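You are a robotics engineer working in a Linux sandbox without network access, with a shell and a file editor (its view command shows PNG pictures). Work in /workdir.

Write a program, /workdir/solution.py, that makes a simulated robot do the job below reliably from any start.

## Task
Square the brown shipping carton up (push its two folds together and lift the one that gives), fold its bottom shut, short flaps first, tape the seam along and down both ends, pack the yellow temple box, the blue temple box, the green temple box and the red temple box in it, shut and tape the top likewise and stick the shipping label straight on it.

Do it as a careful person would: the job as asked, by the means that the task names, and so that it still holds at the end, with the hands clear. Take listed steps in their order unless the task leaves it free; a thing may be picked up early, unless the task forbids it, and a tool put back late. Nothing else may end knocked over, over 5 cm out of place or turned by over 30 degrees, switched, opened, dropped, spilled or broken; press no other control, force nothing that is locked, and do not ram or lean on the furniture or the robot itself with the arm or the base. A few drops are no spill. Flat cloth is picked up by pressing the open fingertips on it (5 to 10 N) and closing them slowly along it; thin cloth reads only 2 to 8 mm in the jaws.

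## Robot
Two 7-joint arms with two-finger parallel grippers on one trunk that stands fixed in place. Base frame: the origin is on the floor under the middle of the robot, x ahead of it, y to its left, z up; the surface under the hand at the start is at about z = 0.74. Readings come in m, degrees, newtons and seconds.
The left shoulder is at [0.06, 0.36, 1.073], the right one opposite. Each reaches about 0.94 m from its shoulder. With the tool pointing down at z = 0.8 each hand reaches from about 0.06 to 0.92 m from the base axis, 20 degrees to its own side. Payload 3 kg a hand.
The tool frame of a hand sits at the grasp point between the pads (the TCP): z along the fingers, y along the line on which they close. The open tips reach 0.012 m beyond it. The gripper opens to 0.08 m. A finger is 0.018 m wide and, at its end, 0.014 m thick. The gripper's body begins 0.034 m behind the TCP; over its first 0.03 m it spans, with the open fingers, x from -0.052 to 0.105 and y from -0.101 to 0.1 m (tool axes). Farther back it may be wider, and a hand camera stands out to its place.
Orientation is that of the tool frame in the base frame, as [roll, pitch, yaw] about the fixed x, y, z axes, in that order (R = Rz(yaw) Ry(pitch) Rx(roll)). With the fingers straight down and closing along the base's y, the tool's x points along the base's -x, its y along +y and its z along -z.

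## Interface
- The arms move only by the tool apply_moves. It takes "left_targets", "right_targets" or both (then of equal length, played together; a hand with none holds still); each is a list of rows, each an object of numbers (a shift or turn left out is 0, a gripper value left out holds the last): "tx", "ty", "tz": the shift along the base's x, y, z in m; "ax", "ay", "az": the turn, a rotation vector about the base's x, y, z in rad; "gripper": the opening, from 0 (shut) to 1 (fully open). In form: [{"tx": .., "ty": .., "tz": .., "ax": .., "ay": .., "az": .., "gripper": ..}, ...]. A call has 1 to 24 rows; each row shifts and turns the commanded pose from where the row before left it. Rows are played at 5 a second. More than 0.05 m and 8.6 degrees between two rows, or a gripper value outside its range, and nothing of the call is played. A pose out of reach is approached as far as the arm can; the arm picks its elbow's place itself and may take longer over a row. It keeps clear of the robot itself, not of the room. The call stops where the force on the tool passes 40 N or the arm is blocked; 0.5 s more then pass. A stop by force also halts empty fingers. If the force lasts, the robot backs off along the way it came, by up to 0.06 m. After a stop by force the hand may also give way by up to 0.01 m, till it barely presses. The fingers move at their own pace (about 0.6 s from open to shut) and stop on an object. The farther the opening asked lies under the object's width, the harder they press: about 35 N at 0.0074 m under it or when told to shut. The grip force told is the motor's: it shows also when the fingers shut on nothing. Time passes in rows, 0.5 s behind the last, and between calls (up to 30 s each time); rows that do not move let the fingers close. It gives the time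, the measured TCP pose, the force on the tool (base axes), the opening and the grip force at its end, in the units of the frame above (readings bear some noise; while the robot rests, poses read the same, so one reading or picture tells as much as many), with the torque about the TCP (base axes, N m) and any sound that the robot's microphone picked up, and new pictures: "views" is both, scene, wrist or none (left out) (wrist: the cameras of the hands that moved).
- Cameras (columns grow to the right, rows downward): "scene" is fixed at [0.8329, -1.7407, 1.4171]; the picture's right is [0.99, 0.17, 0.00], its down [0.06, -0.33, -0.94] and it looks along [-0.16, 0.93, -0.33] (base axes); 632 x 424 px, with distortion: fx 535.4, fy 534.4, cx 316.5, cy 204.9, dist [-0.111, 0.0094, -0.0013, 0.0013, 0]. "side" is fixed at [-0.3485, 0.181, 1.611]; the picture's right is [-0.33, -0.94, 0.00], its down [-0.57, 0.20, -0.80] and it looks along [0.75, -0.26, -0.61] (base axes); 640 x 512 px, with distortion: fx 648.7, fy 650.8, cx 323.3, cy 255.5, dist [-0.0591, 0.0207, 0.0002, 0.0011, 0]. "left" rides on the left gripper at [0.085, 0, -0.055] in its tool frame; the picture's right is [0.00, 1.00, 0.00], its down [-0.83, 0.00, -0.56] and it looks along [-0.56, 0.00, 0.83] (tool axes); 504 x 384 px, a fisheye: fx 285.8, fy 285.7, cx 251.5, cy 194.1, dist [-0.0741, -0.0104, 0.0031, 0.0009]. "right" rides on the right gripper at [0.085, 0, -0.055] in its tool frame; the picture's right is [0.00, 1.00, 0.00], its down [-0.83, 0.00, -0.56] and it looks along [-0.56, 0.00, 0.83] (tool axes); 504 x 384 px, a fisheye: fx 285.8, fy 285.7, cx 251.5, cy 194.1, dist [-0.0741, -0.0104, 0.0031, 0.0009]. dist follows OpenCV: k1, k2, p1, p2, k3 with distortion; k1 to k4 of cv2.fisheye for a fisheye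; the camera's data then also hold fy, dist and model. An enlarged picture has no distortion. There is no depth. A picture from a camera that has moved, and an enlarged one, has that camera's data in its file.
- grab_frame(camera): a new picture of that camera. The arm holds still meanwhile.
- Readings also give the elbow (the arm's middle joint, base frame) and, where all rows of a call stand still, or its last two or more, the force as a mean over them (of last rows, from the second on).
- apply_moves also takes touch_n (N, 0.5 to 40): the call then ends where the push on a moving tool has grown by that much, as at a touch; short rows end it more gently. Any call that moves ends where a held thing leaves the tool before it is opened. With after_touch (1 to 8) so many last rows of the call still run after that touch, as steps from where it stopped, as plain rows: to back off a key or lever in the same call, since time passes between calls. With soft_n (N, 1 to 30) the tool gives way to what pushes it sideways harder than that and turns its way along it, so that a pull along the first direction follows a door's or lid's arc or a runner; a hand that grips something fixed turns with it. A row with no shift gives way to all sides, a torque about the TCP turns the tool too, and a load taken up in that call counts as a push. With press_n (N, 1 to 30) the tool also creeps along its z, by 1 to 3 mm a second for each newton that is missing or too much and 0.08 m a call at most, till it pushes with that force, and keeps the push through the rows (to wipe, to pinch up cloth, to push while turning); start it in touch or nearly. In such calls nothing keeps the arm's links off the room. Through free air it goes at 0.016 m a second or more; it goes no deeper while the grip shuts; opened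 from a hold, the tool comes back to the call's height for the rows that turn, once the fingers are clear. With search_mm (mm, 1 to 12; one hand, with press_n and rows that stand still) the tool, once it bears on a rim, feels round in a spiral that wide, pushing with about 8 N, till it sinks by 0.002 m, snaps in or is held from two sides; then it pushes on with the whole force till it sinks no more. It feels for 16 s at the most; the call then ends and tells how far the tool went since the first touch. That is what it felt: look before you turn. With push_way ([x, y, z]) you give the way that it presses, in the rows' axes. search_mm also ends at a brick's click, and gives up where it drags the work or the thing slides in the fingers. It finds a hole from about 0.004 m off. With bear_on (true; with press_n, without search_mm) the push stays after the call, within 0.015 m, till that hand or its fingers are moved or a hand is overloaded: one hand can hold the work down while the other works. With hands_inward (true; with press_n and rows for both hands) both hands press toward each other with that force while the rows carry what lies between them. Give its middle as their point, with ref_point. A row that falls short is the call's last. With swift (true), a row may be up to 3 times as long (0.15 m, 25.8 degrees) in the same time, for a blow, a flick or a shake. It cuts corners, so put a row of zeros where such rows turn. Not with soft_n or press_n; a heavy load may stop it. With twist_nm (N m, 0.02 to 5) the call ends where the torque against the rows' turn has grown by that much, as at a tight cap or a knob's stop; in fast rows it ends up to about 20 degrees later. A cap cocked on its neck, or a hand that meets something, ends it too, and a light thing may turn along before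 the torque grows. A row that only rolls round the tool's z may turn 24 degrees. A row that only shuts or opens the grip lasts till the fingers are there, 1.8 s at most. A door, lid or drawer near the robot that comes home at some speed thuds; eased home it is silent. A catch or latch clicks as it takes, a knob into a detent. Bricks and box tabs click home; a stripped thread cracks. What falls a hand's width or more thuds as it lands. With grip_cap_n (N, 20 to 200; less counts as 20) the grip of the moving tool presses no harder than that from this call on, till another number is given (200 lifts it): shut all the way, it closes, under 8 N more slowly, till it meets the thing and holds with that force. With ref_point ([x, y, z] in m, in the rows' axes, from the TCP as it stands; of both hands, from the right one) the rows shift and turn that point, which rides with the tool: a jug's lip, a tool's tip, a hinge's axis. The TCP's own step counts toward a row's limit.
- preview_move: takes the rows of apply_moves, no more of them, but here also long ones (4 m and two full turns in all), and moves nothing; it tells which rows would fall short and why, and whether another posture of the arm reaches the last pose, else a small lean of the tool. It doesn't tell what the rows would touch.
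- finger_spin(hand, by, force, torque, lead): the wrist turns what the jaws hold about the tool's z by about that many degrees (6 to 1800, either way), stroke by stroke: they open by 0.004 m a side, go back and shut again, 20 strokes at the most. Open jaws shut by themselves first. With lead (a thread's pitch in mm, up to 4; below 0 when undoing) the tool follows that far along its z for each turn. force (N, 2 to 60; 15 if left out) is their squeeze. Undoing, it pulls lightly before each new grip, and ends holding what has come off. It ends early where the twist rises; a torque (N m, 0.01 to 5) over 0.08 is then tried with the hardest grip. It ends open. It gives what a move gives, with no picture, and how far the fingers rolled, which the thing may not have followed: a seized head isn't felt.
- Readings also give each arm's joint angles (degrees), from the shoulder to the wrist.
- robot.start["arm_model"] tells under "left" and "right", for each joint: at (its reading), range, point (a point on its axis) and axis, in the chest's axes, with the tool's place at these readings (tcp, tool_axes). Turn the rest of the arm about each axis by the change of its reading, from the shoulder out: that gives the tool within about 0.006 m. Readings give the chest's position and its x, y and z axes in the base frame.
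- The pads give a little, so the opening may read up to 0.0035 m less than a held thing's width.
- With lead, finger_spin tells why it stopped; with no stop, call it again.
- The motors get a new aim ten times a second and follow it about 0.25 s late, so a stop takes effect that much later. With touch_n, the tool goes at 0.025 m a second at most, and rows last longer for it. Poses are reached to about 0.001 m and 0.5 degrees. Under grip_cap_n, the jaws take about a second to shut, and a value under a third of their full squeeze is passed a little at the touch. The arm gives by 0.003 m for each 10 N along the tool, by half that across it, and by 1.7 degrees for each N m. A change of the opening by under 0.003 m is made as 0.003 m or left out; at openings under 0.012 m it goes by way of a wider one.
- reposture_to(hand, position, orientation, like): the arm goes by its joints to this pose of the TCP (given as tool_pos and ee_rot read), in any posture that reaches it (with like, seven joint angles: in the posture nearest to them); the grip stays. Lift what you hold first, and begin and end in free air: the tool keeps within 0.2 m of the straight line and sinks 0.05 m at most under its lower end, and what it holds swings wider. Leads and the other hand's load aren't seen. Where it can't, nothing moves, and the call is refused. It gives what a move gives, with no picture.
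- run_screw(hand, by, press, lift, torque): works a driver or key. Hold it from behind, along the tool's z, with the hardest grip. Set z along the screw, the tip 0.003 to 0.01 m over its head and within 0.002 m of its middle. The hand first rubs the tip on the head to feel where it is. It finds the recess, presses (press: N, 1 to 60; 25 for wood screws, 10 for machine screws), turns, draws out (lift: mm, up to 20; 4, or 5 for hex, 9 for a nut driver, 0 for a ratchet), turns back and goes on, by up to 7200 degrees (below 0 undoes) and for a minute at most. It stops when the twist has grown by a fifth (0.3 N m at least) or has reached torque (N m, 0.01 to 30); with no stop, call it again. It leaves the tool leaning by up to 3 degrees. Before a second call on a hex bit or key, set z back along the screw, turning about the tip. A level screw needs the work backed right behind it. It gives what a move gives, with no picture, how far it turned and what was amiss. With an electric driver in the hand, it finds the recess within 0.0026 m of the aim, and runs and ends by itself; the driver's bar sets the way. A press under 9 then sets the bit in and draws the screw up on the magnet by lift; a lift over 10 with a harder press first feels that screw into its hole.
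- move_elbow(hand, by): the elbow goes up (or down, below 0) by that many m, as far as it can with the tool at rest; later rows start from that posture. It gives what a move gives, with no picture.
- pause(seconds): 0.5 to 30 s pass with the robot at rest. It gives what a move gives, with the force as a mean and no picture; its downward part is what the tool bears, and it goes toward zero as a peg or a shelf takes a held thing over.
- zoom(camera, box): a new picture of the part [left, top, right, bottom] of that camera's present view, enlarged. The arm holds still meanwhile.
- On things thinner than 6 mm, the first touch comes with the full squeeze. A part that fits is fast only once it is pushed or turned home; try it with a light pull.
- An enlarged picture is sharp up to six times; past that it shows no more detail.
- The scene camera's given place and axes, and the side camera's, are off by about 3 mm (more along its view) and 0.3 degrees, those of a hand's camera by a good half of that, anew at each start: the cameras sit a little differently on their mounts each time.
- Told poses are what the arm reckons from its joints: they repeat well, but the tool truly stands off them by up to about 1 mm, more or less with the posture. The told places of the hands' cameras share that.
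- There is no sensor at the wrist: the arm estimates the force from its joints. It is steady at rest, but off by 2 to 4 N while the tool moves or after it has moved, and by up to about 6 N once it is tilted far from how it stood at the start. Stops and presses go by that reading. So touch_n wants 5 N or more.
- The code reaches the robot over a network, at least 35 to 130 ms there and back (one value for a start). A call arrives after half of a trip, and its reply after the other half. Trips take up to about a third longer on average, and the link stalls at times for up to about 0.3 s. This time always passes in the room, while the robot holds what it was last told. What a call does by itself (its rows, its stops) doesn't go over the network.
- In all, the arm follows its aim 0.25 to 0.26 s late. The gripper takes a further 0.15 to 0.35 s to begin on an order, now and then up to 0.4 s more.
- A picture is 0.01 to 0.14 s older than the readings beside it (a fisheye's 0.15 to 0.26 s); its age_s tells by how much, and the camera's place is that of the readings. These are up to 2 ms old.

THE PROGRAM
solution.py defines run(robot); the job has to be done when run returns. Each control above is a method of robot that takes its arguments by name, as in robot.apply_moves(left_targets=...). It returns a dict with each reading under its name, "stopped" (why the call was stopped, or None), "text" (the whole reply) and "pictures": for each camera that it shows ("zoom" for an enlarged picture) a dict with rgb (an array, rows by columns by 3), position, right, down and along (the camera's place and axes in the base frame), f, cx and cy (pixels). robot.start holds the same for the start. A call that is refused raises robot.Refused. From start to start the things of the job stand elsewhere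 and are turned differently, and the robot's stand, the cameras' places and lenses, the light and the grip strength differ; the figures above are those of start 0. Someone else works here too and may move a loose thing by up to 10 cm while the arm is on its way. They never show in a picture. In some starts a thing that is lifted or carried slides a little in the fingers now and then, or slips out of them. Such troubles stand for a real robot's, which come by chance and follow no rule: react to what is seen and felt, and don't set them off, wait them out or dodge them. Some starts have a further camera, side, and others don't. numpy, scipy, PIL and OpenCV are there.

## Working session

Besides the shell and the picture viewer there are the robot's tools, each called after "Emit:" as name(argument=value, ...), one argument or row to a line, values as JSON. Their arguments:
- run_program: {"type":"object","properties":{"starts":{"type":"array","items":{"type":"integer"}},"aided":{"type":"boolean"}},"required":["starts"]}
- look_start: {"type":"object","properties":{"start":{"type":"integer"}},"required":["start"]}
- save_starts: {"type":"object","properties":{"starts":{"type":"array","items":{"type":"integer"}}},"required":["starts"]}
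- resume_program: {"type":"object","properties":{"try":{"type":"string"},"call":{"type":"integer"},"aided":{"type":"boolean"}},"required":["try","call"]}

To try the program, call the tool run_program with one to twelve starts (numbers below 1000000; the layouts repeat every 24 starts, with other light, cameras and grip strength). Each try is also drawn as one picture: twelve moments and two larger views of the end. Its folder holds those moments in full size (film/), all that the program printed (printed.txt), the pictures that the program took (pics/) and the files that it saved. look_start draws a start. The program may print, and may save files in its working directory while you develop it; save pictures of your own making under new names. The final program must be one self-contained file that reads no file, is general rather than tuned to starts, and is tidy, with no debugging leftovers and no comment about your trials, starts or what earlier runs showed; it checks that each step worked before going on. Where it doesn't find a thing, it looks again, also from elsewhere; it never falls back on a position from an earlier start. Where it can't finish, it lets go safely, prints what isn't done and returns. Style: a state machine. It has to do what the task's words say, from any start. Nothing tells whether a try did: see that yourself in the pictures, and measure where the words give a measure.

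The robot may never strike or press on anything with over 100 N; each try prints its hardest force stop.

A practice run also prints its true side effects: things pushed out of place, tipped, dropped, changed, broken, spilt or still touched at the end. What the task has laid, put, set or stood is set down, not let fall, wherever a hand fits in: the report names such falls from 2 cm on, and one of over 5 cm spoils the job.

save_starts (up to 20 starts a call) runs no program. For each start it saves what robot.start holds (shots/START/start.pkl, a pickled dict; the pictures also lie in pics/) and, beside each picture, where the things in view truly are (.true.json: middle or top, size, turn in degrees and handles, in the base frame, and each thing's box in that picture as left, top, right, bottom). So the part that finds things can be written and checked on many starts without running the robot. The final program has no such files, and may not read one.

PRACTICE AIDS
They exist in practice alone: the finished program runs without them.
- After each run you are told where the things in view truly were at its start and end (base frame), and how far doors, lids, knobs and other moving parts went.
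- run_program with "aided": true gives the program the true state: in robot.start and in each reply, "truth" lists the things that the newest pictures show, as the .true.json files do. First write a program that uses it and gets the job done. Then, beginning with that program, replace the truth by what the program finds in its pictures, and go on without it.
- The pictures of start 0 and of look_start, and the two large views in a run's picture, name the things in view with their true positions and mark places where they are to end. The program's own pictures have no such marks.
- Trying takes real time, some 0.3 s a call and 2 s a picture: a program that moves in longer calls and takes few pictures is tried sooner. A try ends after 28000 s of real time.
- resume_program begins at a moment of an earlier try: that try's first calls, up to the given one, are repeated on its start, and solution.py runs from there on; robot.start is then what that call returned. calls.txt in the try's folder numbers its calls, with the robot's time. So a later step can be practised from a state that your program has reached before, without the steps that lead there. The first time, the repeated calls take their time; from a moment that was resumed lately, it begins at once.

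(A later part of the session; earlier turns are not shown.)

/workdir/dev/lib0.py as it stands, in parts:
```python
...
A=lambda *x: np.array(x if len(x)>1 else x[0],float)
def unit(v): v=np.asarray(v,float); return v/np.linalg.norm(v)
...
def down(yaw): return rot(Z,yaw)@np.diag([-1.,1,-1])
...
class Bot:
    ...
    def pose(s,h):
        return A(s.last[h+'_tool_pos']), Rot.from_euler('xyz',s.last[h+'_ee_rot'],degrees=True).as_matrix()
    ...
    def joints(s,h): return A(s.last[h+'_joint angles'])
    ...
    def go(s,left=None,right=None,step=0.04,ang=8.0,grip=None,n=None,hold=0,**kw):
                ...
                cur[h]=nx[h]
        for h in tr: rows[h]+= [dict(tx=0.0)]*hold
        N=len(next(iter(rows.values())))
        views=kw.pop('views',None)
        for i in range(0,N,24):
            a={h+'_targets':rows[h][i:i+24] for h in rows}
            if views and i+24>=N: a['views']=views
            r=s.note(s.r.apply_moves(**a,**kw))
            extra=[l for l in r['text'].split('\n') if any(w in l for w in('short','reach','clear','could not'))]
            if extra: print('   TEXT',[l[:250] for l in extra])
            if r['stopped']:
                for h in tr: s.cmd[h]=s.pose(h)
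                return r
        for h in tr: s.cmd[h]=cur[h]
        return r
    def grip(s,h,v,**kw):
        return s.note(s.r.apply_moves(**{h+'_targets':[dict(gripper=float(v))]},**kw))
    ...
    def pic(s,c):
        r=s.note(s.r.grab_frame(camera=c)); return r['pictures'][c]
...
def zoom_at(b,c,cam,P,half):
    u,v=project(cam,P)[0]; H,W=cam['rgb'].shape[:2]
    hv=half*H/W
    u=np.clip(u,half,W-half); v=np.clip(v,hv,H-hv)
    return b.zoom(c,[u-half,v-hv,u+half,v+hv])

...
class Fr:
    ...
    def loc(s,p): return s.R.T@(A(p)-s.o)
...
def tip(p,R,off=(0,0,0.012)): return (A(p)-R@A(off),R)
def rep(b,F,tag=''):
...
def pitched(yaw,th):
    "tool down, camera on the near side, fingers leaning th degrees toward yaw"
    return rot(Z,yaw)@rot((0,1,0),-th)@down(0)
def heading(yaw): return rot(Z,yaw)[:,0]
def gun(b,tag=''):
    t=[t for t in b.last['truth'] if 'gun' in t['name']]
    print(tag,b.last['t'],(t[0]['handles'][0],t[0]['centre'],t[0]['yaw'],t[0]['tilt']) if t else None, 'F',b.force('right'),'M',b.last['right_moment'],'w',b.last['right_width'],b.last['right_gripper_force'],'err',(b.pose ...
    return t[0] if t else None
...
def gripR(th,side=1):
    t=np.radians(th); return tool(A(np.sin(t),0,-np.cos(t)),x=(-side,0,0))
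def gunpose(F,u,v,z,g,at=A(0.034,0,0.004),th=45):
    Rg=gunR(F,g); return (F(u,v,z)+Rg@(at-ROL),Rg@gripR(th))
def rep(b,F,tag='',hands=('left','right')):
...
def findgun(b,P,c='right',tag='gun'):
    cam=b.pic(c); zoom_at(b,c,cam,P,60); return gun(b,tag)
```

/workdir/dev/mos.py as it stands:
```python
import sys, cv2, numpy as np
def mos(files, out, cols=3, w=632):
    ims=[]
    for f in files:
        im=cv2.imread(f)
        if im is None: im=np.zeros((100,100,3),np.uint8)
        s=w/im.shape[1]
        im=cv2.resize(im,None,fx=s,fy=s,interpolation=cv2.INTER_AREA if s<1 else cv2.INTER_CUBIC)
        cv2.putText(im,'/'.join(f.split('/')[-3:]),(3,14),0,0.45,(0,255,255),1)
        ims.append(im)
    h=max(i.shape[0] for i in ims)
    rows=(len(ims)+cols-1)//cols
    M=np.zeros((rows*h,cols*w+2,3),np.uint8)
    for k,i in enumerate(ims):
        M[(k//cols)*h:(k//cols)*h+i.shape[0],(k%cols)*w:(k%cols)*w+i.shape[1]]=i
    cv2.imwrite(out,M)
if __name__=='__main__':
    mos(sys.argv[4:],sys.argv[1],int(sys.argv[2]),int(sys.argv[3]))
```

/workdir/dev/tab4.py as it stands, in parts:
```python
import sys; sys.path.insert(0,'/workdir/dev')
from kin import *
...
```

```bash
cd /workdir
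cat > solution.py <<'E'
import sys; sys.path.insert(0,'/workdir/dev')
from kin import *
def run(robot):
    b=Bot(robot)
    K=Fr((0.6716,-0.2381,0.74),-46); K=Fr(K(-0.002,0,0),-46)
    R=K.R@down(90); v=-0.04; off=(0.009,0,0.012)
    b.go(right=[tip(K(0,v,0.31),R)+(1,),tip(K(0,v,0.225),R)],step=0.02)
    b.go(right=tip(K(0,v,0.181),R),step=0.007,views='scene'); rep(b,K,'hold',['right'])
    R2=K.R@pitched(0,55)
    b.go(left=[tip(K(-0.2,0.1,0.33),R2,off)+(0,),tip(K(-0.102,0.115,0.25),R2,off)],views='scene'); rep(b,K,'lround'); print(b.joints('left'))
    def far(be,r=0.058):
        t=np.radians(be); d=0.002
        return tip(K(-0.102,(0.087-r*np.sin(t)+d*np.cos(t)+0.0135),0.187+r*np.cos(t)+d*np.sin(t)),R2,off)
    for Ws in([far(0),far(10),far(20)],[far(30),far(45)],[far(60),far(75),far(90)],[tip(K(-0.102,0.0425,0.1845),R2,off)]):
        r=b.go(left=Ws,step=0.008,hold=2,views='scene'); rep(b,K,'far')
        if r['stopped']: return
    if b.truth['carton back bottom flap']['now']<85: return
    b.go(right=tip(K(0,v,0.31),R),step=0.03,views='scene'); rep(b,K,'off')
    def lg(be,r=0.0845):
        t=np.radians(be); return tip(K(0.01,-(0.087-r*np.sin(t)+0.004),0.187+r*np.cos(t)+0.002*np.sin(t)),R)
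    b.go(right=[tip(K(0.01,-0.091,0.31),R)+(0,),tip(K(0.01,-0.091,0.278),R)],hold=3)
    for Bs in([0,8,16,24,35],[45,55,65],[78,90]):
        r=b.go(right=[lg(x) for x in Bs],step=0.006,hold=2,views='scene'); rep(b,K,Bs[-1])
        if r['stopped']: return
    b.go(right=tip(K(0.01,0,0.186),R),step=0.003,hold=2,views='scene'); rep(b,K,'seam')
    RL=K.R@pitched(0,50)
    b.go(left=[tip(K(-0.102,0.04,0.215),RL,off),tip(K(-0.10,0,0.215),RL,off)+(0.6,)],hold=3,views='scene'); rep(b,K,'lup')
    b.go(left=tip(K(-0.10,0,0.1845),RL,off),step=0.006,hold=3,views='scene'); rep(b,K,'ldown')
    b.go(right=tip(K(0.01,0,0.26),R),views='both'); rep(b,K,'rup')
    b.go(right=[(K(0.25,-0.1,0.3),R,1),(A(0.80,-0.55,0.92),pitched(15,25))],views='wrist')
    h=A(0.906,-0.536,0.769); a=heading(55); c=heading(55+90)
    R=pitched(28,38)
    p=h-0.04*a+0.02*c; p[2]=0.772
    b.go(right=[(p+Z*0.06,R),(p,R)],views='wrist'); gun(b,'straddle')
    p=p+0.08*heading(155)
    b.go(right=(p,R),step=0.015,views='wrist'); gun(b,'hook')
    p=p+0.02*heading(155)
    b.go(right=(p,R,0),step=0.004,hold=3,views='wrist'); gun(b,'grip')
    b.grip('right',1)
    b.go(right=(b.cmd['right'][0]+Z*0.1+heading(30)*0.06,pitched(30,15)),views='wrist'); t=findgun(b,p+heading(30)*0.05)
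    h=A(t['handles'][0]); a=heading(t['yaw']); c=heading(t['yaw']+90)
    R=pitched(t['yaw'],45); p=h+0.034*a+Z*0.004
    b.go(right=[(p-R[:,2]*0.02+Z*0.07,R),(p,R)],step=0.02,views='wrist'); gun(b,'at')
    b.grip('right',0,views='wrist'); gun(b,'grip')
    b.go(right=(p+Z*0.1,R),step=0.02,hold=3,views='both'); gun(b,'lift')
    rep(b,K)
E
```

```text
(no output)
```

Emit:
resume_program(
  try="022_start3",
  call=56,
  aided=true,
)

```text
start 3: the program ran to its end; ended at 158 s after 27 calls; force stops 0; side effects: ship carton back bottom is still touched; ship carton front bottom is still touched; ship gun is still touched; picture: runs/025_start3/film.png
truly, at the start (base frame, m): brown shipping carton middle [0.645, -0.168, 0.742], turned -45.0 degrees; yellow temple box middle [0.457, -0.094, 0.757], turned 47.0 degrees; brown shipping carton inside top [0.613, -0.2, 0.828], turned -45.0 degrees; blue temple box middle [0.401, -0.038, 0.757], turned 43.0 degrees; green temple box middle [0.564, 0.012, 0.757], turned 46.0 degrees; red temple box middle [0.507, 0.068, 0.757], turned 43.0 degrees; shipping label middle [0.634, 0.139, 0.815], turned -45.0 degrees; label feeder middle [0.653, 0.158, 0.777], turned -45.0 degrees; brown shipping carton left bottom flap middle [0.556, -0.207, 0.749], turned to 0.0 degrees (shut 90.0, open 0.0); brown shipping carton front bottom flap middle [0.578, -0.235, 0.742], turned to 0.0 degrees (shut 90.0, open 0.0); brown shipping carton left wall middle [0.62, -0.144, 0.749], turned to 2.0 degrees (shut 90.0, open 0.0); brown shipping carton back bottom flap middle [0.699, -0.355, 0.752], turned to 0.0 degrees (shut 90.0, open 0.0); brown shipping carton left top flap middle [0.684, -0.08, 0.749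], turned to 0.0 degrees (shut 90.0, open 0.0); brown shipping carton front top flap middle [0.711, -0.102, 0.742], turned to 0.0 degrees (shut 90.0, open 0.0); brown shipping carton right bottom flap middle [0.726, -0.377, 0.745], turned to -0.0 degrees (shut 90.0, open 0.0); brown shipping carton back wall middle [0.765, -0.289, 0.752], turned to 178.0 degrees (shut 90.0, open 0.0)
truly, at the end (base frame, m): brown shipping carton middle [0.607, -0.299, 0.876], turned -45.0 degrees; yellow temple box middle [0.457, -0.094, 0.757], turned 47.0 degrees; brown shipping carton inside top [0.668, -0.237, 0.921], turned -45.0 degrees; blue temple box middle [0.401, -0.038, 0.757], turned 43.0 degrees; green temple box middle [0.564, 0.012, 0.757], turned 46.0 degrees; red temple box middle [0.507, 0.068, 0.757], turned 43.0 degrees; shipping label middle [0.634, 0.139, 0.815], turned -45.0 degrees; brown shipping carton left bottom flap middle [0.613, -0.185, 0.923], turned to 89.7 degrees (shut 90.0, open 0.0); brown shipping carton left wall middle [0.584, -0.153, 0.876], turned to 87.7 degrees (shut 90.0, open 0.0); red tape gun middle [0.909, -0.425, 0.85], turned 28.0 degrees; brown shipping carton front bottom flap middle [0.637, -0.268, 0.927], turned to 90.0 degrees (shut 90.0, open 0.0); brown shipping carton back bottom flap middle [0.703, -0.211, 0.927], turned to 90.0 degrees (shut 90.0, open 0.0); brown shipping carton back wall middle [0.734, -0.18, 0.876], turned to 92.3 degrees (shut 90.0, open 0.0); brown shipping carton left top flap middle [0.583, -0.153, 0.786], turned to -1.0 degrees (shut 90.0, open 0.0); brown shipping carton right wall middle [0.757, -0.325, 0.876], turned to 87.7 degrees (shut 90.0, open 0.0); brown shipping carton right bottom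 flap middle [0.727, -0.294, 0.923], turned to 89.7 degrees (shut 90.0, open 0.0)
truly, parts that move: brown shipping carton left bottom flap turns from 90 (shut) to 0 (open) degrees: 0 at the start, 0 to 93.5 on the way, 89.7 at the end; brown shipping carton front bottom flap turns from 90 (shut) to 0 (open) degrees: 0 at the start, -0.3 to 90.3 on the way, 90 at the end; brown shipping carton left wall turns from 90 (shut) to 0 (open) degrees: 2 at the start, 2 to 88.1 on the way, 87.7 at the end; brown shipping carton back bottom flap turns from 90 (shut) to 0 (open) degrees: 0 at the start, -0.4 to 90.3 on the way, 90 at the end; brown shipping carton left top flap turns from 90 (shut) to 0 (open) degrees: 0 at the start, -1.1 to 0 on the way, -1 at the end; brown shipping carton front top flap turns from 90 (shut) to 0 (open) degrees: 0 at the start, -0.3 to 8 on the way, -0.1 at the end; brown shipping carton right bottom flap turns from 90 (shut) to 0 (open) degrees: -0 at the start, -0 to 93.3 on the way, 89.7 at the end; brown shipping carton back wall turns from 90 (shut) to 0 (open) degrees: 178 at the start, 91.9 to 178 on the way, 92.3 at the end
 42 203] F[-3 3 6] w0 ERR5|r[1 -40 194] F[1 -0 5] w80
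off t=123.3 C[2 -92 136] y1 t90 Kb90 Kt2 Lb90 Lw88 Rb90 Rw88 |l[-108 42 203] F[-3 2 6] w0 ERR5|r[0 -39 321] F[-0 -1 1] w80
35 t=128.3 C[2 -90 136] y2 t90 Kb90 Kt3 Fb32 Lb90 Lw88 Rb90 Rw88 |l[-108 43 203] F[-2 3 7] w0 ERR5|r[10 -42 273] F[-2 -2 9] w0
65 t=131.1 C[3 -92 136] y1 t90 Kb90 Fb63 Lb90 Lw88 Rb90 Rw88 |l[-109 41 203] F[-3 -0 7] w0 ERR5|r[9 -12 240] F[-2 0 7] w0
90 t=133.5 C[3 -94 136] y1 t90 Kb90 Fb89 Lb90 Lw88 Rb90 Rw88 |l[-108 41 203] F[-3 -0 7] w0 ERR5|r[10 -4 202] F[-0 2 5] w0
seam t=135.1 C[4 -89 136] y2 t90 Kb90 Kt3 Fb90 Lb90 Lw88 Rb90 Rw88 |l[-108 43 203] F[-2 4 7] w0 ERR4|r[11 1 201] F[0 -4 6] w0
lup t=136.9 C[4 -88 136] y2 t90 Kb90 Kt4 Fb90 Lb90 Lw88 Rb90 Rw88 |l[-105 0 230] F[-1 -0 -1] w48|r[11 1 201] F[0 -1 8] w0
ldown t=139.3 C[4 -88 136] y2 t90 Kb90 Kt4 Fb90 Lb90 Lw88 Rb90 Rw88 |l[-105 0 203] F[-1 -0 7] w48 ERR4|r[11 1 201] F[1 -1 7] w0
rup t=140.3 C[4 -88 136] y2 t90 Kb90 Kt4 Fb90 Lb90 Lw88 Rb90 Rw88 |l[-105 0 203] F[-1 -1 7] w48 ERR5|r[10 2 272] F[1 -1 1] w0
straddle 145.2 ([0.906, -0.536, 0.769], [0.945, -0.449, 0.769], 55.0, 0) F [-0.3 -0.1  0.2] M [-0.21, 0.08, -0.11] w 0.0799 0.0 err [ 0.001  0.    -0.   ] [-37.  74.  33.  64.   2.  24. -62.] None
hook 146.9 ([0.863, -0.508, 0.769], [0.927, -0.438, 0.769], 37.0, 0) F [ 0.8 -1.1 -1. ] M [0.06, 0.11, -0.1] w 0.0799 0.0 err [0.001 0.001 0.   ] [-45.  63.  36.  93.   4.   9. -64.] None
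grip 149.2 ([0.837, -0.483, 0.769], [0.911, -0.424, 0.769], 28.0, 0) F [ 1.  -1.6  2.9] M [0.02, 0.03, -0.24] w 0.0218 21.6 err [0.001 0.    0.   ] [-47.  61.  38.  98.   4.   6. -64.] None
gun 151.9 ([0.836, -0.483, 0.769], [0.911, -0.424, 0.769], 28.0, 0) F [-0.3 -2.1  1.3] M [0.1, 0.03, 0.02] w 0.0797 0.1 err [-0. -0. -0.] [-23.  51.  17.  77.  -4.  42. -40.] None
at 154.5 ([0.836, -0.483, 0.769], [0.911, -0.424, 0.769], 28.0, 0) F [ 0.5 -0.5 -1.4] M [-0.15, 0.01, -0.04] w 0.0797 0.0 err [ 0.003 -0.004  0.006] [-37.  72.  39.  76.   5.  10. -65.] None
grip 156.1 ([0.839, -0.486, 0.769], [0.913, -0.427, 0.769], 28.0, 0) F [ 2.8 -1.   6.8] M [0.02, 0.0, -0.11] w 0.022 22.2 err [ 0.002 -0.004  0.006] [-37.  72.  39.  76.   5.   9. -65.] None
lift 158.3 ([0.836, -0.483, 0.869], [0.909, -0.425, 0.85], 28.0, 11) F [ 1.6 -1.3 -3.5] M [-0.37, 0.59, -0.02] w 0.022 21.9 err [0.001 0.001 0.   ] [-39.  60.  39.  84.   6.  12. -60.] None
 t=158.3 C[1 -89 136] y1 t90 Kb90 Fb90 Lb90 Lw88 Rb90 Rw88 |l[-105 0 203] F[-2 -1 6] w48 ERR5|r[302 -18 133] F[2 0 -4] w22
```

```bash
cd /workdir; tail -1 runs/025_start3/calls.txt
cat >> dev/lib0.py <<'E'
def inhand(b,t):
    "gun frame in the tool frame, from truth"
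    p,R=b.pose('right'); h=A(t['handles'][0]); c=R[:,1]*np.sign(np.dot(R[:,1],R@gripR(45).T@A(0,1,0)))
    a=unit(A(t['centre'])-h-0.018*c); a=unit(a-c*np.dot(a,c)); G=np.column_stack([a,c,np.cross(a,c)])
    at=G.T@(p-h); z=G.T@R[:,2]
    return at,np.degrees(np.arctan2(z[0],-z[2]))
def quiet(): pass
E
cat > solution.py <<'E'
import sys; sys.path.insert(0,'/workdir/dev')
from kin import *
def run(robot):
    b=Bot(robot)
    K=Fr(Fr((0.6716,-0.2381,0.74),-46)(0.0,-0.002,0),-44.7)
    at,th=A(0.034,0,0.010),56
    G=lambda u,z,g: gunpose(K,u,0,z,g,at,th)
    b.go(right=(b.cmd['right'][0]+A(-0.03,-0.03,0.17),None))
    b.go(right=G(0.24,0.17,0),views='scene'); t=findgun(b,K(0.24,0,0.3),'side'); at,th=inhand(b,t); print(at,th)
    def see(u,z):
        cam=b.pic('side'); zoom_at(b,'side',cam,K(u,0,z),70)
    b.go(right=G(0.16,0.13,-15),step=0.02); gun(b,'pre'); see(0.13,0.16)
    r=b.go(right=G(0.125,0.13,-15),step=0.003,touch_n=5,views='scene'); rep(b,K,'touch')
    u=0.125+K.loc(b.pose('right')[0])[0]-K.loc(G(0.125,0.13,-15)[0])[0]; print(u); see(0.13,0.16)
    for z in(0.15,0.185):
        b.go(right=G(u,z,-15),step=0.004,hold=2,views='scene'); rep(b,K,z); see(0.13,0.16)
    print(r['text'][-600:])
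E
```

```text
83 158.3 s apply_moves
```

Emit:
resume_program(
  try="025_start3",
  call=83,
  aided=true,
)

```text
start 3: the program ran to its end; ended at 175 s after 16 calls; force stops 0; side effects: ship carton back bottom is still touched; ship carton front bottom is still touched; ship gun is still touched; picture: runs/026_start3/film.png
truly, at the start (base frame, m): brown shipping carton middle [0.645, -0.168, 0.742], turned -45.0 degrees; yellow temple box middle [0.457, -0.094, 0.757], turned 47.0 degrees; brown shipping carton inside top [0.613, -0.2, 0.828], turned -45.0 degrees; blue temple box middle [0.401, -0.038, 0.757], turned 43.0 degrees; green temple box middle [0.564, 0.012, 0.757], turned 46.0 degrees; red temple box middle [0.507, 0.068, 0.757], turned 43.0 degrees; shipping label middle [0.634, 0.139, 0.815], turned -45.0 degrees; label feeder middle [0.653, 0.158, 0.777], turned -45.0 degrees; brown shipping carton left bottom flap middle [0.556, -0.207, 0.749], turned to 0.0 degrees (shut 90.0, open 0.0); brown shipping carton front bottom flap middle [0.578, -0.235, 0.742], turned to 0.0 degrees (shut 90.0, open 0.0); brown shipping carton left wall middle [0.62, -0.144, 0.749], turned to 2.0 degrees (shut 90.0, open 0.0); brown shipping carton back bottom flap middle [0.699, -0.355, 0.752], turned to 0.0 degrees (shut 90.0, open 0.0); brown shipping carton left top flap middle [0.684, -0.08, 0.749], turned to 0.0 degrees (shut 90.0, open 0.0); brown shipping carton front top flap middle [0.711, -0.102, 0.742], turned to 0.0 degrees (shut 90.0, open 0.0); brown shipping carton right bottom flap middle [0.726, -0.377, 0.745], turned to -0.0 degrees (shut 90.0, open 0.0); brown shipping carton back wall middle [0.765, -0.289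, 0.752], turned to 178.0 degrees (shut 90.0, open 0.0)
truly, at the end (base frame, m): brown shipping carton middle [0.606, -0.299, 0.877], turned -45.0 degrees; yellow temple box middle [0.457, -0.094, 0.757], turned 47.0 degrees; brown shipping carton inside top [0.668, -0.237, 0.921], turned -45.0 degrees; blue temple box middle [0.401, -0.038, 0.757], turned 43.0 degrees; green temple box middle [0.564, 0.012, 0.757], turned 46.0 degrees; red temple box middle [0.507, 0.068, 0.757], turned 43.0 degrees; shipping label middle [0.634, 0.139, 0.815], turned -45.0 degrees; brown shipping carton left bottom flap middle [0.613, -0.185, 0.923], turned to 89.7 degrees (shut 90.0, open 0.0); brown shipping carton left wall middle [0.584, -0.153, 0.876], turned to 87.7 degrees (shut 90.0, open 0.0); red tape gun middle [0.824, -0.39, 1.048], turned 136.0 degrees; brown shipping carton front bottom flap middle [0.637, -0.268, 0.927], turned to 90.0 degrees (shut 90.0, open 0.0); brown shipping carton back bottom flap middle [0.703, -0.211, 0.927], turned to 90.0 degrees (shut 90.0, open 0.0); brown shipping carton back wall middle [0.733, -0.18, 0.877], turned to 92.3 degrees (shut 90.0, open 0.0); brown shipping carton left top flap middle [0.583, -0.153, 0.786], turned to -1.0 degrees (shut 90.0, open 0.0); brown shipping carton right bottom flap middle [0.727, -0.294, 0.924], turned to 89.7 degrees (shut 90.0, open 0.0); brown shipping carton back top flap middle [0.732, -0.182, 0.783], turned to 3.0 degrees (shut 90.0, open 0.0)
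truly, parts that move: brown shipping carton left bottom flap turns from 90 (shut) to 0 (open) degrees: 0 at the start, 0 to 93.5 on the way, 89.7 at the end; brown shipping carton front bottom flap turns from 90 (shut) to 0 (open) degrees: 0 at the start, -0.3 to 90.3 on the way, 90 at the end; brown shipping carton left wall turns from 90 (shut) to 0 (open) degrees: 2 at the start, 2 to 88.1 on the way, 87.7 at the end; brown shipping carton back bottom flap turns from 90 (shut) to 0 (open) degrees: 0 at the start, -0.4 to 90.3 on the way, 90 at the end; brown shipping carton left top flap turns from 90 (shut) to 0 (open) degrees: 0 at the start, -1.1 to 0 on the way, -1 at the end; brown shipping carton front top flap turns from 90 (shut) to 0 (open) degrees: 0 at the start, -0.3 to 8 on the way, -0.1 at the end; brown shipping carton right bottom flap turns from 90 (shut) to 0 (open) degrees: -0 at the start, -0 to 93.3 on the way, 89.7 at the end; brown shipping carton back wall turns from 90 (shut) to 0 (open) degrees: 178 at the start, 91.9 to 178 on the way, 92.3 at the end
gun 165.0 ([0.865, -0.43, 1.143], [0.878, -0.443, 1.05], -14.0, 90) F [ 0.4 -0.7 -4.6] M [0.0, 0.04, -0.11] w 0.0218 22.1 err [-0.    -0.    -0.001] [-15.  37.   6.  67.  28.  59. 113.] None
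[ 0.0329 -0.0002  0.0109] 56.04467647370824
pre 166.6 ([0.85, -0.417, 1.088], [0.845, -0.412, 0.993], 135.0, 90) F [-0.6 -2.  -3.9] M [0.0, 0.04, -0.08] w 0.0218 22.2 err [ 0.    -0.001 -0.001] [-17.  41.   8.  67.  33.  67. 117.] None
touch t=169.8 C[-4 -87 137] y-0 t90 Kb90 Fb90 Lb90 Lw88 Rb90 Rw88 |l[-107 5 203] F[-1 -1 7] w48|r[210 -10 317] F[4 -2 -4] w22
0.12639256756933342
0.15 t=172.2 C[-4 -87 137] y-0 t90 Kb90 Kt3 Fb90 Lb90 Lw88 Rb90 |l[-107 5 203] F[-2 -1 6] w48|r[211 -10 336] F[4 -0 -3] w22
0.185 t=175.2 C[-4 -87 137] y-0 t90 Kb90 Kt3 Fb90 Lb90 Lw88 Rb90 |l[-107 5 203] F[-1 -0 6] w48|r[211 -10 371] F[5 -0 -3] w22
.0483
left_gripper_force: 0.1
left_joint angles: [77.1, 41.3, -32.1, 96.1, 109.2, 9.4, -90.0]
left_elbow: [0.161, 0.1151, 1.2639]
right_tool_pos: [0.812, -0.3946, 1.0568]
right_ee_rot: [-163.9, -32.5, 36.1]
right_ft_force: [2.0, -4.2, -4.2]
right_moment: [-0.49, -0.5, -0.13]
right_width: 0.0223
right_gripper_force: 22.2
right_joint angles: [-15.9, 33.4, 8.6, 79.1, 34.0, 61.2, 115.1]
right_elbow: [0.2959, -0.4151, 1.2922]
right joints allow a turn about the tool's z of: [0.0, -360.0]
chest position: [0.0001, -0.0001, 1.0731]
chest axes: [[1.0, 0.0, 0.0], [0.0, 1.0, 0.0001], [0.0, -0.0001, 1.0]]
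```

```bash
cd /workdir; python3 dev/mos.py dev/m.png 3 520 $(ls runs/026_start3/pics/*zoom.png | tail -4) $(ls runs/026_start3/pics/*side.png | tail -1) $(ls runs/026_start3/pics/*scene.png | tail -1)
```

```text
(no output)
```

View /workdir/dev/m.png

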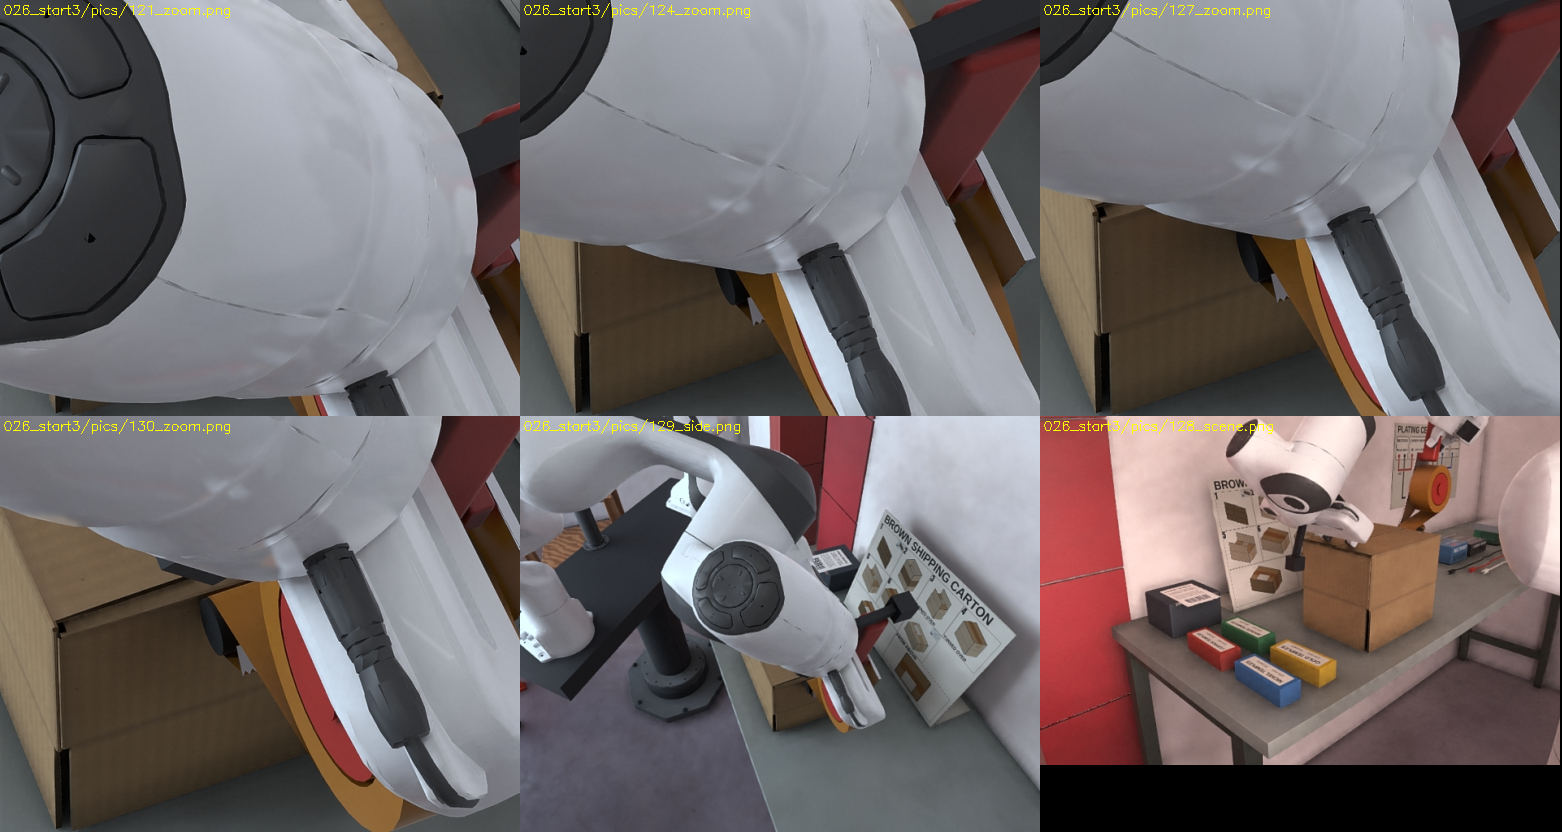

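```bash
cd /workdir; tail -1 runs/026_start3/calls.txt; python3 - <<'E'
import re
s=open('dev/lib0.py').read()
s=s.replace("if any(w in l for w in('short','reach','clear','could not'))]","if any(w in l for w in('short','reach','clear','could not','sound','heard','micro'))]")
s=s.replace("if extra: print('   TEXT',[l[:250] for l in extra])","""if extra: print('   TEXT',[l.replace('out of reach, approached as far as the arm can','')[:200] for l in extra])
            if any(k not in s.r.start for k in r if k!='truth'): print('   NEW',{k:r[k] for k in r if k not in s.r.start and k!='truth'})""")
open('dev/lib0.py','w').write(s)
E
cat > solution.py <<'E'
import sys; sys.path.insert(0,'/workdir/dev')
from kin import *
def run(robot):
    b=Bot(robot)
    K=Fr(Fr((0.6716,-0.2381,0.74),-46)(0.0,-0.002,0),-44.7)
    at,th=A(0.033,0,0.011),56
    G=lambda u,z,g: gunpose(K,u,0,z,g,at,th)
    def see(u,z):
        cam=b.pic('scene'); zoom_at(b,'scene',cam,K(u,0,z),70)
    b.go(right=[G(0.126,0.192,-15),G(0.12,0.197,-15),G(0.11,0.198,-15)],step=0.003,hold=2,views='scene'); rep(b,K,'edge'); see(0.1,0.2)
    for u,z in((0.07,0.197),(0.02,0.196)):
        b.go(right=G(u,z,-15),step=0.005,hold=2,views='scene'); rep(b,K,u); see(0.08,0.2)
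    b.go(right=G(0.02,0.225,-15),step=0.005,hold=2,views='scene'); rep(b,K,'up'); see(0.08,0.2)
    cam=b.pic('side'); zoom_at(b,'side',cam,K(0.1,0,0.17),80)
    b.pic('left')
E
```

```text
99 175.4 s zoom
```

Emit:
resume_program(
  try="026_start3",
  call=99,
  aided=true,
)

```text
start 3: the program ran to its end; ended at 188 s after 15 calls; force stops 0; side effects: ship carton back bottom is still touched; ship carton front bottom is still touched; ship gun is still touched; picture: runs/027_start3/film.png
truly, at the start (base frame, m): brown shipping carton middle [0.645, -0.168, 0.742], turned -45.0 degrees; yellow temple box middle [0.457, -0.094, 0.757], turned 47.0 degrees; brown shipping carton inside top [0.613, -0.2, 0.828], turned -45.0 degrees; blue temple box middle [0.401, -0.038, 0.757], turned 43.0 degrees; green temple box middle [0.564, 0.012, 0.757], turned 46.0 degrees; red temple box middle [0.507, 0.068, 0.757], turned 43.0 degrees; shipping label middle [0.634, 0.139, 0.815], turned -45.0 degrees; label feeder middle [0.653, 0.158, 0.777], turned -45.0 degrees; brown shipping carton left bottom flap middle [0.556, -0.207, 0.749], turned to 0.0 degrees (shut 90.0, open 0.0); brown shipping carton front bottom flap middle [0.578, -0.235, 0.742], turned to 0.0 degrees (shut 90.0, open 0.0); brown shipping carton left wall middle [0.62, -0.144, 0.749], turned to 2.0 degrees (shut 90.0, open 0.0); brown shipping carton back bottom flap middle [0.699, -0.355, 0.752], turned to 0.0 degrees (shut 90.0, open 0.0); brown shipping carton left top flap middle [0.684, -0.08, 0.749], turned to 0.0 degrees (shut 90.0, open 0.0); brown shipping carton front top flap middle [0.711, -0.102, 0.742], turned to 0.0 degrees (shut 90.0, open 0.0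); brown shipping carton right bottom flap middle [0.726, -0.377, 0.745], turned to -0.0 degrees (shut 90.0, open 0.0); brown shipping carton back wall middle [0.765, -0.289, 0.752], turned to 178.0 degrees (shut 90.0, open 0.0)
truly, at the end (base frame, m): brown shipping carton middle [0.606, -0.299, 0.876], turned -45.0 degrees; yellow temple box middle [0.457, -0.094, 0.757], turned 47.0 degrees; brown shipping carton inside top [0.667, -0.237, 0.921], turned -45.0 degrees; blue temple box middle [0.401, -0.038, 0.757], turned 43.0 degrees; green temple box middle [0.564, 0.012, 0.757], turned 46.0 degrees; red temple box middle [0.507, 0.068, 0.757], turned 43.0 degrees; shipping label middle [0.634, 0.139, 0.815], turned -45.0 degrees; brown shipping carton left bottom flap middle [0.612, -0.185, 0.923], turned to 90.0 degrees (shut 90.0, open 0.0); brown shipping carton left wall middle [0.583, -0.153, 0.876], turned to 87.8 degrees (shut 90.0, open 0.0); red tape gun middle [0.744, -0.311, 1.088], turned 135.0 degrees; brown shipping carton front bottom flap middle [0.636, -0.268, 0.927], turned to 90.3 degrees (shut 90.0, open 0.0); brown shipping carton back bottom flap middle [0.702, -0.211, 0.927], turned to 90.3 degrees (shut 90.0, open 0.0); brown shipping carton back wall middle [0.733, -0.18, 0.876], turned to 92.2 degrees (shut 90.0, open 0.0); brown shipping carton left top flap middle [0.582, -0.153, 0.786], turned to -1.0 degrees (shut 90.0, open 0.0); brown shipping carton right bottom flap middle [0.726, -0.294, 0.923], turned to 90.0 degrees (shut 90.0, open 0.0); brown shipping carton back top flap middle [0.731, -0.182, 0.783], turned to 2.7 degrees (shut 90.0, open 0.0)
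truly, parts that move: brown shipping carton left bottom flap turns from 90 (shut) to 0 (open) degrees: 0 at the start, 0 to 90 on the way, 90 at the end; brown shipping carton front bottom flap turns from 90 (shut) to 0 (open) degrees: 0 at the start, 0 to 90.3 on the way, 90.3 at the end; brown shipping carton left wall turns from 90 (shut) to 0 (open) degrees: 2 at the start, 2 to 87.8 on the way, 87.8 at the end; brown shipping carton back bottom flap turns from 90 (shut) to 0 (open) degrees: 0 at the start, 0 to 90.3 on the way, 90.3 at the end; brown shipping carton left top flap turns from 90 (shut) to 0 (open) degrees: 0 at the start, -1 to 0 on the way, -1 at the end; brown shipping carton front top flap turns from 90 (shut) to 0 (open) degrees: 0 at the start, 0 to 0 on the way, 0 at the end; brown shipping carton right bottom flap turns from 90 (shut) to 0 (open) degrees: -0 at the start, -0 to 90 on the way, 90 at the end; brown shipping carton back wall turns from 90 (shut) to 0 (open) degrees: 178 at the start, 92.2 to 178 on the way, 92.2 at the end
   TEXT ['heard: rip']
   NEW {'left_mean force': [-1.26, 0.8, 5.79], 'right_mean force': [-0.94, -0.45, -4.61], "right joints allow a turn about the tool's z of": [0.0, -360.0], 'heard': 'rip'}
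edge t=178.4 C[-4 -87 136] y-0 t90 Kb90 Kt3 Fb90 Lb90 Lw88 Rb90 |l[-107 5 203] F[-1 -0 6] w48|r[193 -11 386] F[-0 -1 -5] w22
   TEXT ['heard: rip']
   NEW {'left_mean force': [-0.69, 0.53, 5.55], 'right_mean force': [0.52, -1.71, 2.0], "right joints allow a turn about the tool's z of": [0.0, -360.0], 'heard': 'rip'}
0.07 t=181.4 C[-4 -87 136] y-0 t90 Kb90 Kt3 Fb90 Lb90 Lw88 Rb90 |l[-107 5 203] F[-1 -0 6] w48|r[152 -11 385] F[2 -1 2] w22
   TEXT ['heard: rip, rip']
   NEW {'left_mean force': [-0.79, 0.5, 5.59], 'right_mean force': [0.21, -3.62, 3.57], "right joints allow a turn about the tool's z of": [0.0, -330.0], 'heard': 'rip, rip'}
0.02 t=184.8 C[-4 -87 136] y-0 t90 Kb90 Kt3 Fb90 Lb90 Lw88 Rb90 |l[-107 5 203] F[-1 -0 6] w48|r[102 -11 385] F[3 -3 4] w22
   NEW {'left_mean force': [-1.13, 0.56, 5.91], 'right_mean force': [0.39, -1.43, -3.79], "right joints allow a turn about the tool's z of": [0.0, -330.0]}
up t=187.2 C[-4 -87 136] y-0 t90 Kb90 Kt3 Fb90 Lb90 Lw88 Rb90 |l[-107 5 203] F[-1 -0 6] w48|r[103 -10 412] F[1 -1 -4] w22
```

```bash
cd /workdir; python3 dev/mos.py dev/m.png 3 520 $(ls runs/027_start3/pics/*zoom.png | tail -5) $(ls runs/027_start3/pics/*left.png | tail -1)
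```

```text
(no output)
```

View /workdir/dev/m.png

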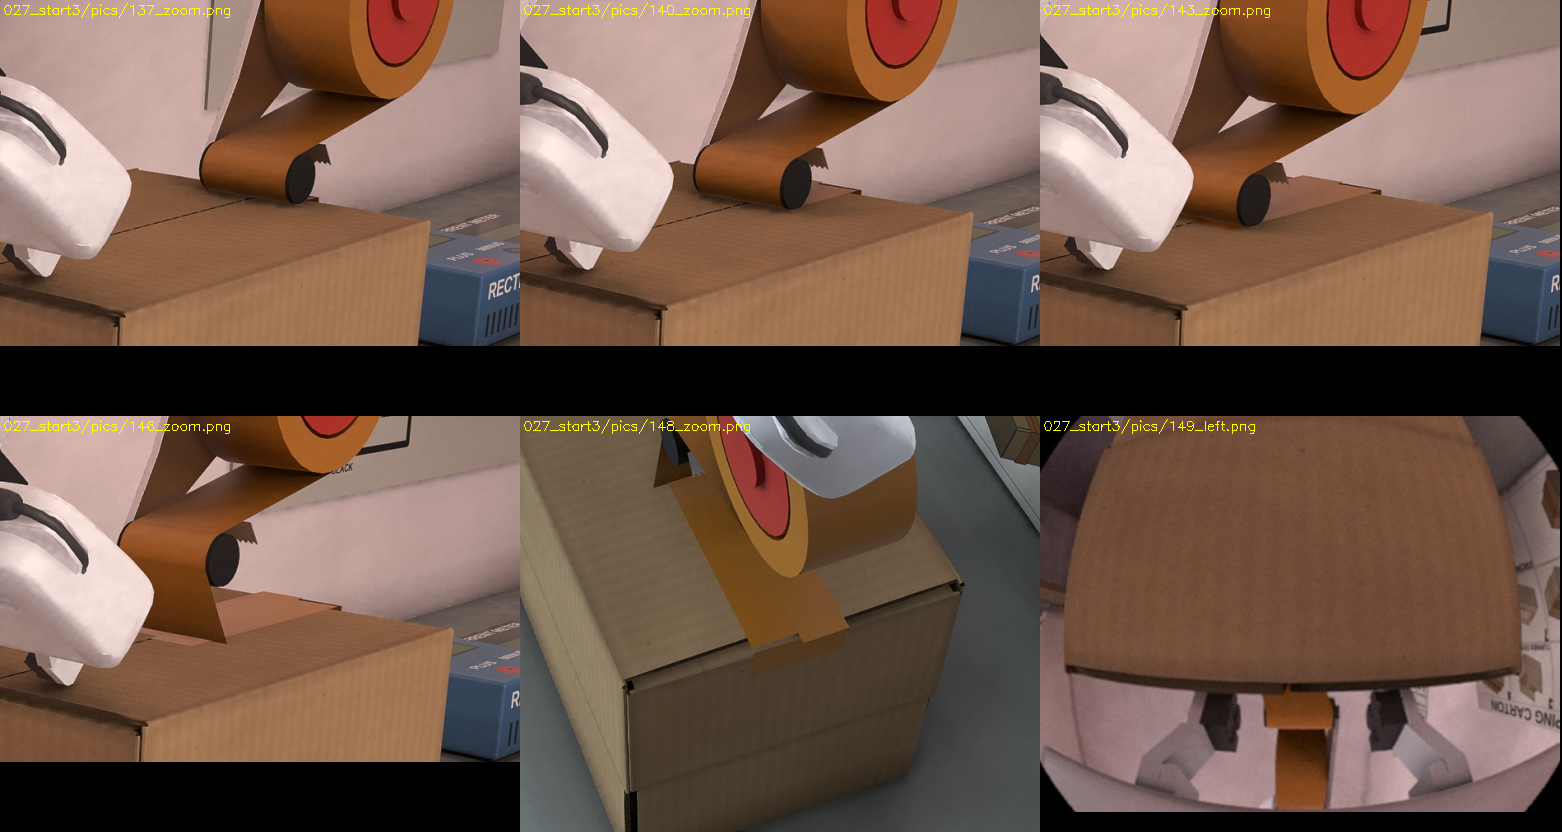

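```bash
cd /workdir
sed -i "/if any(k not in s.r.start/d; s/,'sound','heard','micro'//" dev/lib0.py
python3 - <<'E'
s=open('/workdir/dev/lib0.py').read()
s+='''
_rep=rep
def rep(b,F,tag='',hands=('left','right')):
    _rep(b,F,f"{tag}"+(f" <{b.heard}>" if b.heard else ''),hands); b.heard=''
_note=Bot.note
def _n(s,r):
    s.heard=getattr(s,'heard','')+(r.get('heard') or ''); return _note(s,r)
Bot.note=_n
'''
open('/workdir/dev/lib0.py','w').write(s)
E
sed -n 84,92p runs/026_start3/calls.txt
cat > solution.py <<'E'
import sys; sys.path.insert(0,'/workdir/dev')
from kin import *
def run(robot):
    b=Bot(robot)
    K=Fr(Fr((0.6716,-0.2381,0.74),-46)(0.0,-0.002,0),-44.7)
    at,th=A(0.033,0,0.011),56
    G=lambda u,z,g: gunpose(K,u,0,z,g,at,th)
    def see(u,z,c='scene'):
        cam=b.pic(c); zoom_at(b,c,cam,K(u,0,z),80)
    b.go(left=(b.cmd['left'][0]-Z*0.007,None),hold=2); rep(b,K,'press')
    for u,z in((0.127,0.14),(0.123,0.14),(0.119,0.14),(0.119,0.152),(0.119,0.165),(0.119,0.18)):
        b.go(right=G(u,z,-15),step=0.004,hold=3,views='scene'); rep(b,K,(u,z))
    b.go(right=[G(0.119,0.192,-15),G(0.115,0.197,-10),G(0.10,0.197,0),G(0.02,0.196,10)],step=0.006,hold=2,views='scene'); rep(b,K,'top'); see(0.1,0.17,'side')
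    p,R=b.cmd['left']
    b.go(left=[(p+Z*0.02,R),(K(-0.3,0.12,0.36),R)],views='scene'); rep(b,K,'leftoff')
    for u,z,g in((-0.04,0.196,20),(-0.10,0.196,35)):
        b.go(right=G(u,z,g),step=0.006,ang=3,hold=2,views='scene'); rep(b,K,(u,z)); print(b.joints('right'))
    see(-0.08,0.19)
E
```

```text
84 160.1 s apply_moves
85 165.0 s apply_moves
86 165.1 s grab_frame
87 165.2 s zoom
88 166.6 s apply_moves
89 166.7 s grab_frame
90 166.8 s zoom
91 169.8 s apply_moves
92 169.9 s grab_frame
```

Emit:
resume_program(
  try="026_start3",
  call=88,
  aided=true,
)

```text
start 3: the program ran to its end; ended at 201 s after 16 calls; force stops 0; side effects: ship gun is still touched; picture: runs/028_start3/film.png
truly, at the start (base frame, m): brown shipping carton middle [0.645, -0.168, 0.742], turned -45.0 degrees; yellow temple box middle [0.457, -0.094, 0.757], turned 47.0 degrees; brown shipping carton inside top [0.613, -0.2, 0.828], turned -45.0 degrees; blue temple box middle [0.401, -0.038, 0.757], turned 43.0 degrees; green temple box middle [0.564, 0.012, 0.757], turned 46.0 degrees; red temple box middle [0.507, 0.068, 0.757], turned 43.0 degrees; shipping label middle [0.634, 0.139, 0.815], turned -45.0 degrees; label feeder middle [0.653, 0.158, 0.777], turned -45.0 degrees; brown shipping carton left bottom flap middle [0.556, -0.207, 0.749], turned to 0.0 degrees (shut 90.0, open 0.0); brown shipping carton front bottom flap middle [0.578, -0.235, 0.742], turned to 0.0 degrees (shut 90.0, open 0.0); brown shipping carton left wall middle [0.62, -0.144, 0.749], turned to 2.0 degrees (shut 90.0, open 0.0); brown shipping carton back bottom flap middle [0.699, -0.355, 0.752], turned to 0.0 degrees (shut 90.0, open 0.0); brown shipping carton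 left top flap middle [0.684, -0.08, 0.749], turned to 0.0 degrees (shut 90.0, open 0.0); brown shipping carton front top flap middle [0.711, -0.102, 0.742], turned to 0.0 degrees (shut 90.0, open 0.0); brown shipping carton right bottom flap middle [0.726, -0.377, 0.745], turned to -0.0 degrees (shut 90.0, open 0.0); brown shipping carton back wall middle [0.765, -0.289, 0.752], turned to 178.0 degrees (shut 90.0, open 0.0)
truly, at the end (base frame, m): brown shipping carton middle [0.606, -0.3, 0.876], turned -45.0 degrees; yellow temple box middle [0.457, -0.094, 0.757], turned 47.0 degrees; brown shipping carton inside top [0.667, -0.238, 0.921], turned -45.0 degrees; blue temple box middle [0.401, -0.038, 0.757], turned 43.0 degrees; green temple box middle [0.564, 0.012, 0.757], turned 46.0 degrees; red temple box middle [0.507, 0.068, 0.757], turned 43.0 degrees; shipping label middle [0.634, 0.139, 0.815], turned -45.0 degrees; red tape gun middle [0.574, -0.14, 1.084], turned -45.0 degrees; brown shipping carton left bottom flap middle [0.612, -0.186, 0.923], turned to 90.0 degrees (shut 90.0, open 0.0); brown shipping carton left wall middle [0.583, -0.154, 0.876], turned to 87.7 degrees (shut 90.0, open 0.0); brown shipping carton front bottom flap middle [0.636, -0.269, 0.927], turned to 90.3 degrees (shut 90.0, open 0.0); brown shipping carton back bottom flap middle [0.702, -0.212, 0.927], turned to 90.3 degrees (shut 90.0, open 0.0); brown shipping carton back wall middle [0.733, -0.181, 0.876], turned to 92.3 degrees (shut 90.0, open 0.0); brown shipping carton right bottom flap middle [0.726, -0.295, 0.923], turned to 90.0 degrees (shut 90.0, open 0.0); brown shipping carton left top flap middle [0.582, -0.154, 0.787], turned to -1.0 degrees (shut 90.0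, open 0.0); label feeder middle [0.653, 0.158, 0.777], turned -45.0 degrees
truly, parts that move: brown shipping carton left bottom flap turns from 90 (shut) to 0 (open) degrees: 0 at the start, 0 to 90 on the way, 90 at the end; brown shipping carton front bottom flap turns from 90 (shut) to 0 (open) degrees: 0 at the start, 0 to 90.3 on the way, 90.3 at the end; brown shipping carton left wall turns from 90 (shut) to 0 (open) degrees: 2 at the start, 2 to 87.8 on the way, 87.7 at the end; brown shipping carton back bottom flap turns from 90 (shut) to 0 (open) degrees: 0 at the start, 0 to 90.3 on the way, 90.3 at the end; brown shipping carton left top flap turns from 90 (shut) to 0 (open) degrees: 0 at the start, -1 to 0 on the way, -1 at the end; brown shipping carton front top flap turns from 90 (shut) to 0 (open) degrees: 0 at the start, 0 to 0 on the way, 0 at the end; brown shipping carton right bottom flap turns from 90 (shut) to 0 (open) degrees: -0 at the start, -0 to 90 on the way, 90 at the end; brown shipping carton back wall turns from 90 (shut) to 0 (open) degrees: 178 at the start, 92.2 to 178 on the way, 92.3 at the end
press t=167.8 C[-3 -87 136] y-0 t90 Kb90 Kt3 Fb90 Lb90 Lw88 Rb90 |l[-107 5 203] F[-3 -1 18] w48 ERR6|r[244 -10 316] F[1 -1 -5] w22
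(0.127, 0.14) t=170.8 C[-3 -87 136] y-0 t90 Kb90 Kt3 Fb90 Lb90 Lw88 Rb90 |l[-107 5 203] F[-3 -1 18] w48 ERR6|r[212 -11 328] F[3 -1 -5] w22
(0.123, 0.14) <rip> t=172.3 C[-3 -87 136] y-0 t90 Kb90 Kt3 Fb90 Lb90 Lw88 Rb90 |l[-107 5 203] F[-3 -1 18] w48 ERR6|r[208 -11 328] F[5 -1 -2] w22
(0.119, 0.14) t=173.6 C[-3 -87 136] y-0 t90 Kb90 Fb90 Lb90 Lw88 Rb90 Rw88 |l[-107 5 203] F[-3 -1 18] w48 ERR6|r[205 -10 328] F[6 -3 -3] w23
(0.119, 0.152) t=175.5 C[-3 -87 136] y-0 t90 Kb90 Kt3 Fb90 Lb90 Lw88 Rb90 |l[-107 5 203] F[-3 -1 18] w48 ERR6|r[205 -11 340] F[6 -1 -3] w23
(0.119, 0.165) t=177.5 C[-3 -87 136] y-0 t90 Kb90 Kt3 Fb90 Lb90 Lw88 Rb90 |l[-107 5 203] F[-3 -1 18] w48 ERR6|r[205 -11 353] F[4 -1 -2] w23
(0.119, 0.18) t=179.7 C[-3 -87 136] y-0 t90 Kb90 Kt3 Fb90 Lb90 Lw88 Rb90 |l[-107 5 203] F[-3 -1 18] w48 ERR6|r[204 -10 368] F[4 2 -5] w23
top <snap, rip, riprip, rip> t=188.2 C[-3 -87 136] y-0 t90 Kb90 Kt3 Fb90 Lb90 Lw88 Rb90 |l[-107 5 203] F[-2 -1 18] w48 ERR6|r[16 -10 406] F[1 -1 4] w22 ERR6
leftoff t=191.3 C[-3 -87 136] y-0 t90 Kb90 Fb90 Lb90 Lw88 Rb90 Rw88 |l[-299 118 355] F[-2 2 -2] w48 ERR5|r[17 -10 406] F[1 0 4] w22 ERR6
(-0.04, 0.196) <rip, rip, rip> t=195.5 C[-4 -87 136] y-0 t90 Kb90 Fb90 Lb90 Lw88 Rb90 Rw88 |l[-299 118 355] F[-2 -1 -1] w48 ERR5|r[-79 -9 402] F[1 -1 6] w22 ERR5
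[-32.5 -18.5  50.1 135.3  37.   20.3 118.9]
(-0.1, 0.196) <rip, rip, rip> t=200.3 C[-3 -88 136] y-0 t90 Kb90 Fb90 Lb90 Lw88 Rb90 |l[-299 118 355] F[-2 1 -1] w48 ERR5|r[-189 -9 383] F[-0 1 0] w22
[-35.9 -40.8  69.2 144.5  51.6  13.6 119.3]
```

```bash
cd /workdir; python3 dev/mos.py dev/m.png 2 700 $(ls runs/028_start3/pics/*zoom.png | tail -2)
```

```text
(no output)
```

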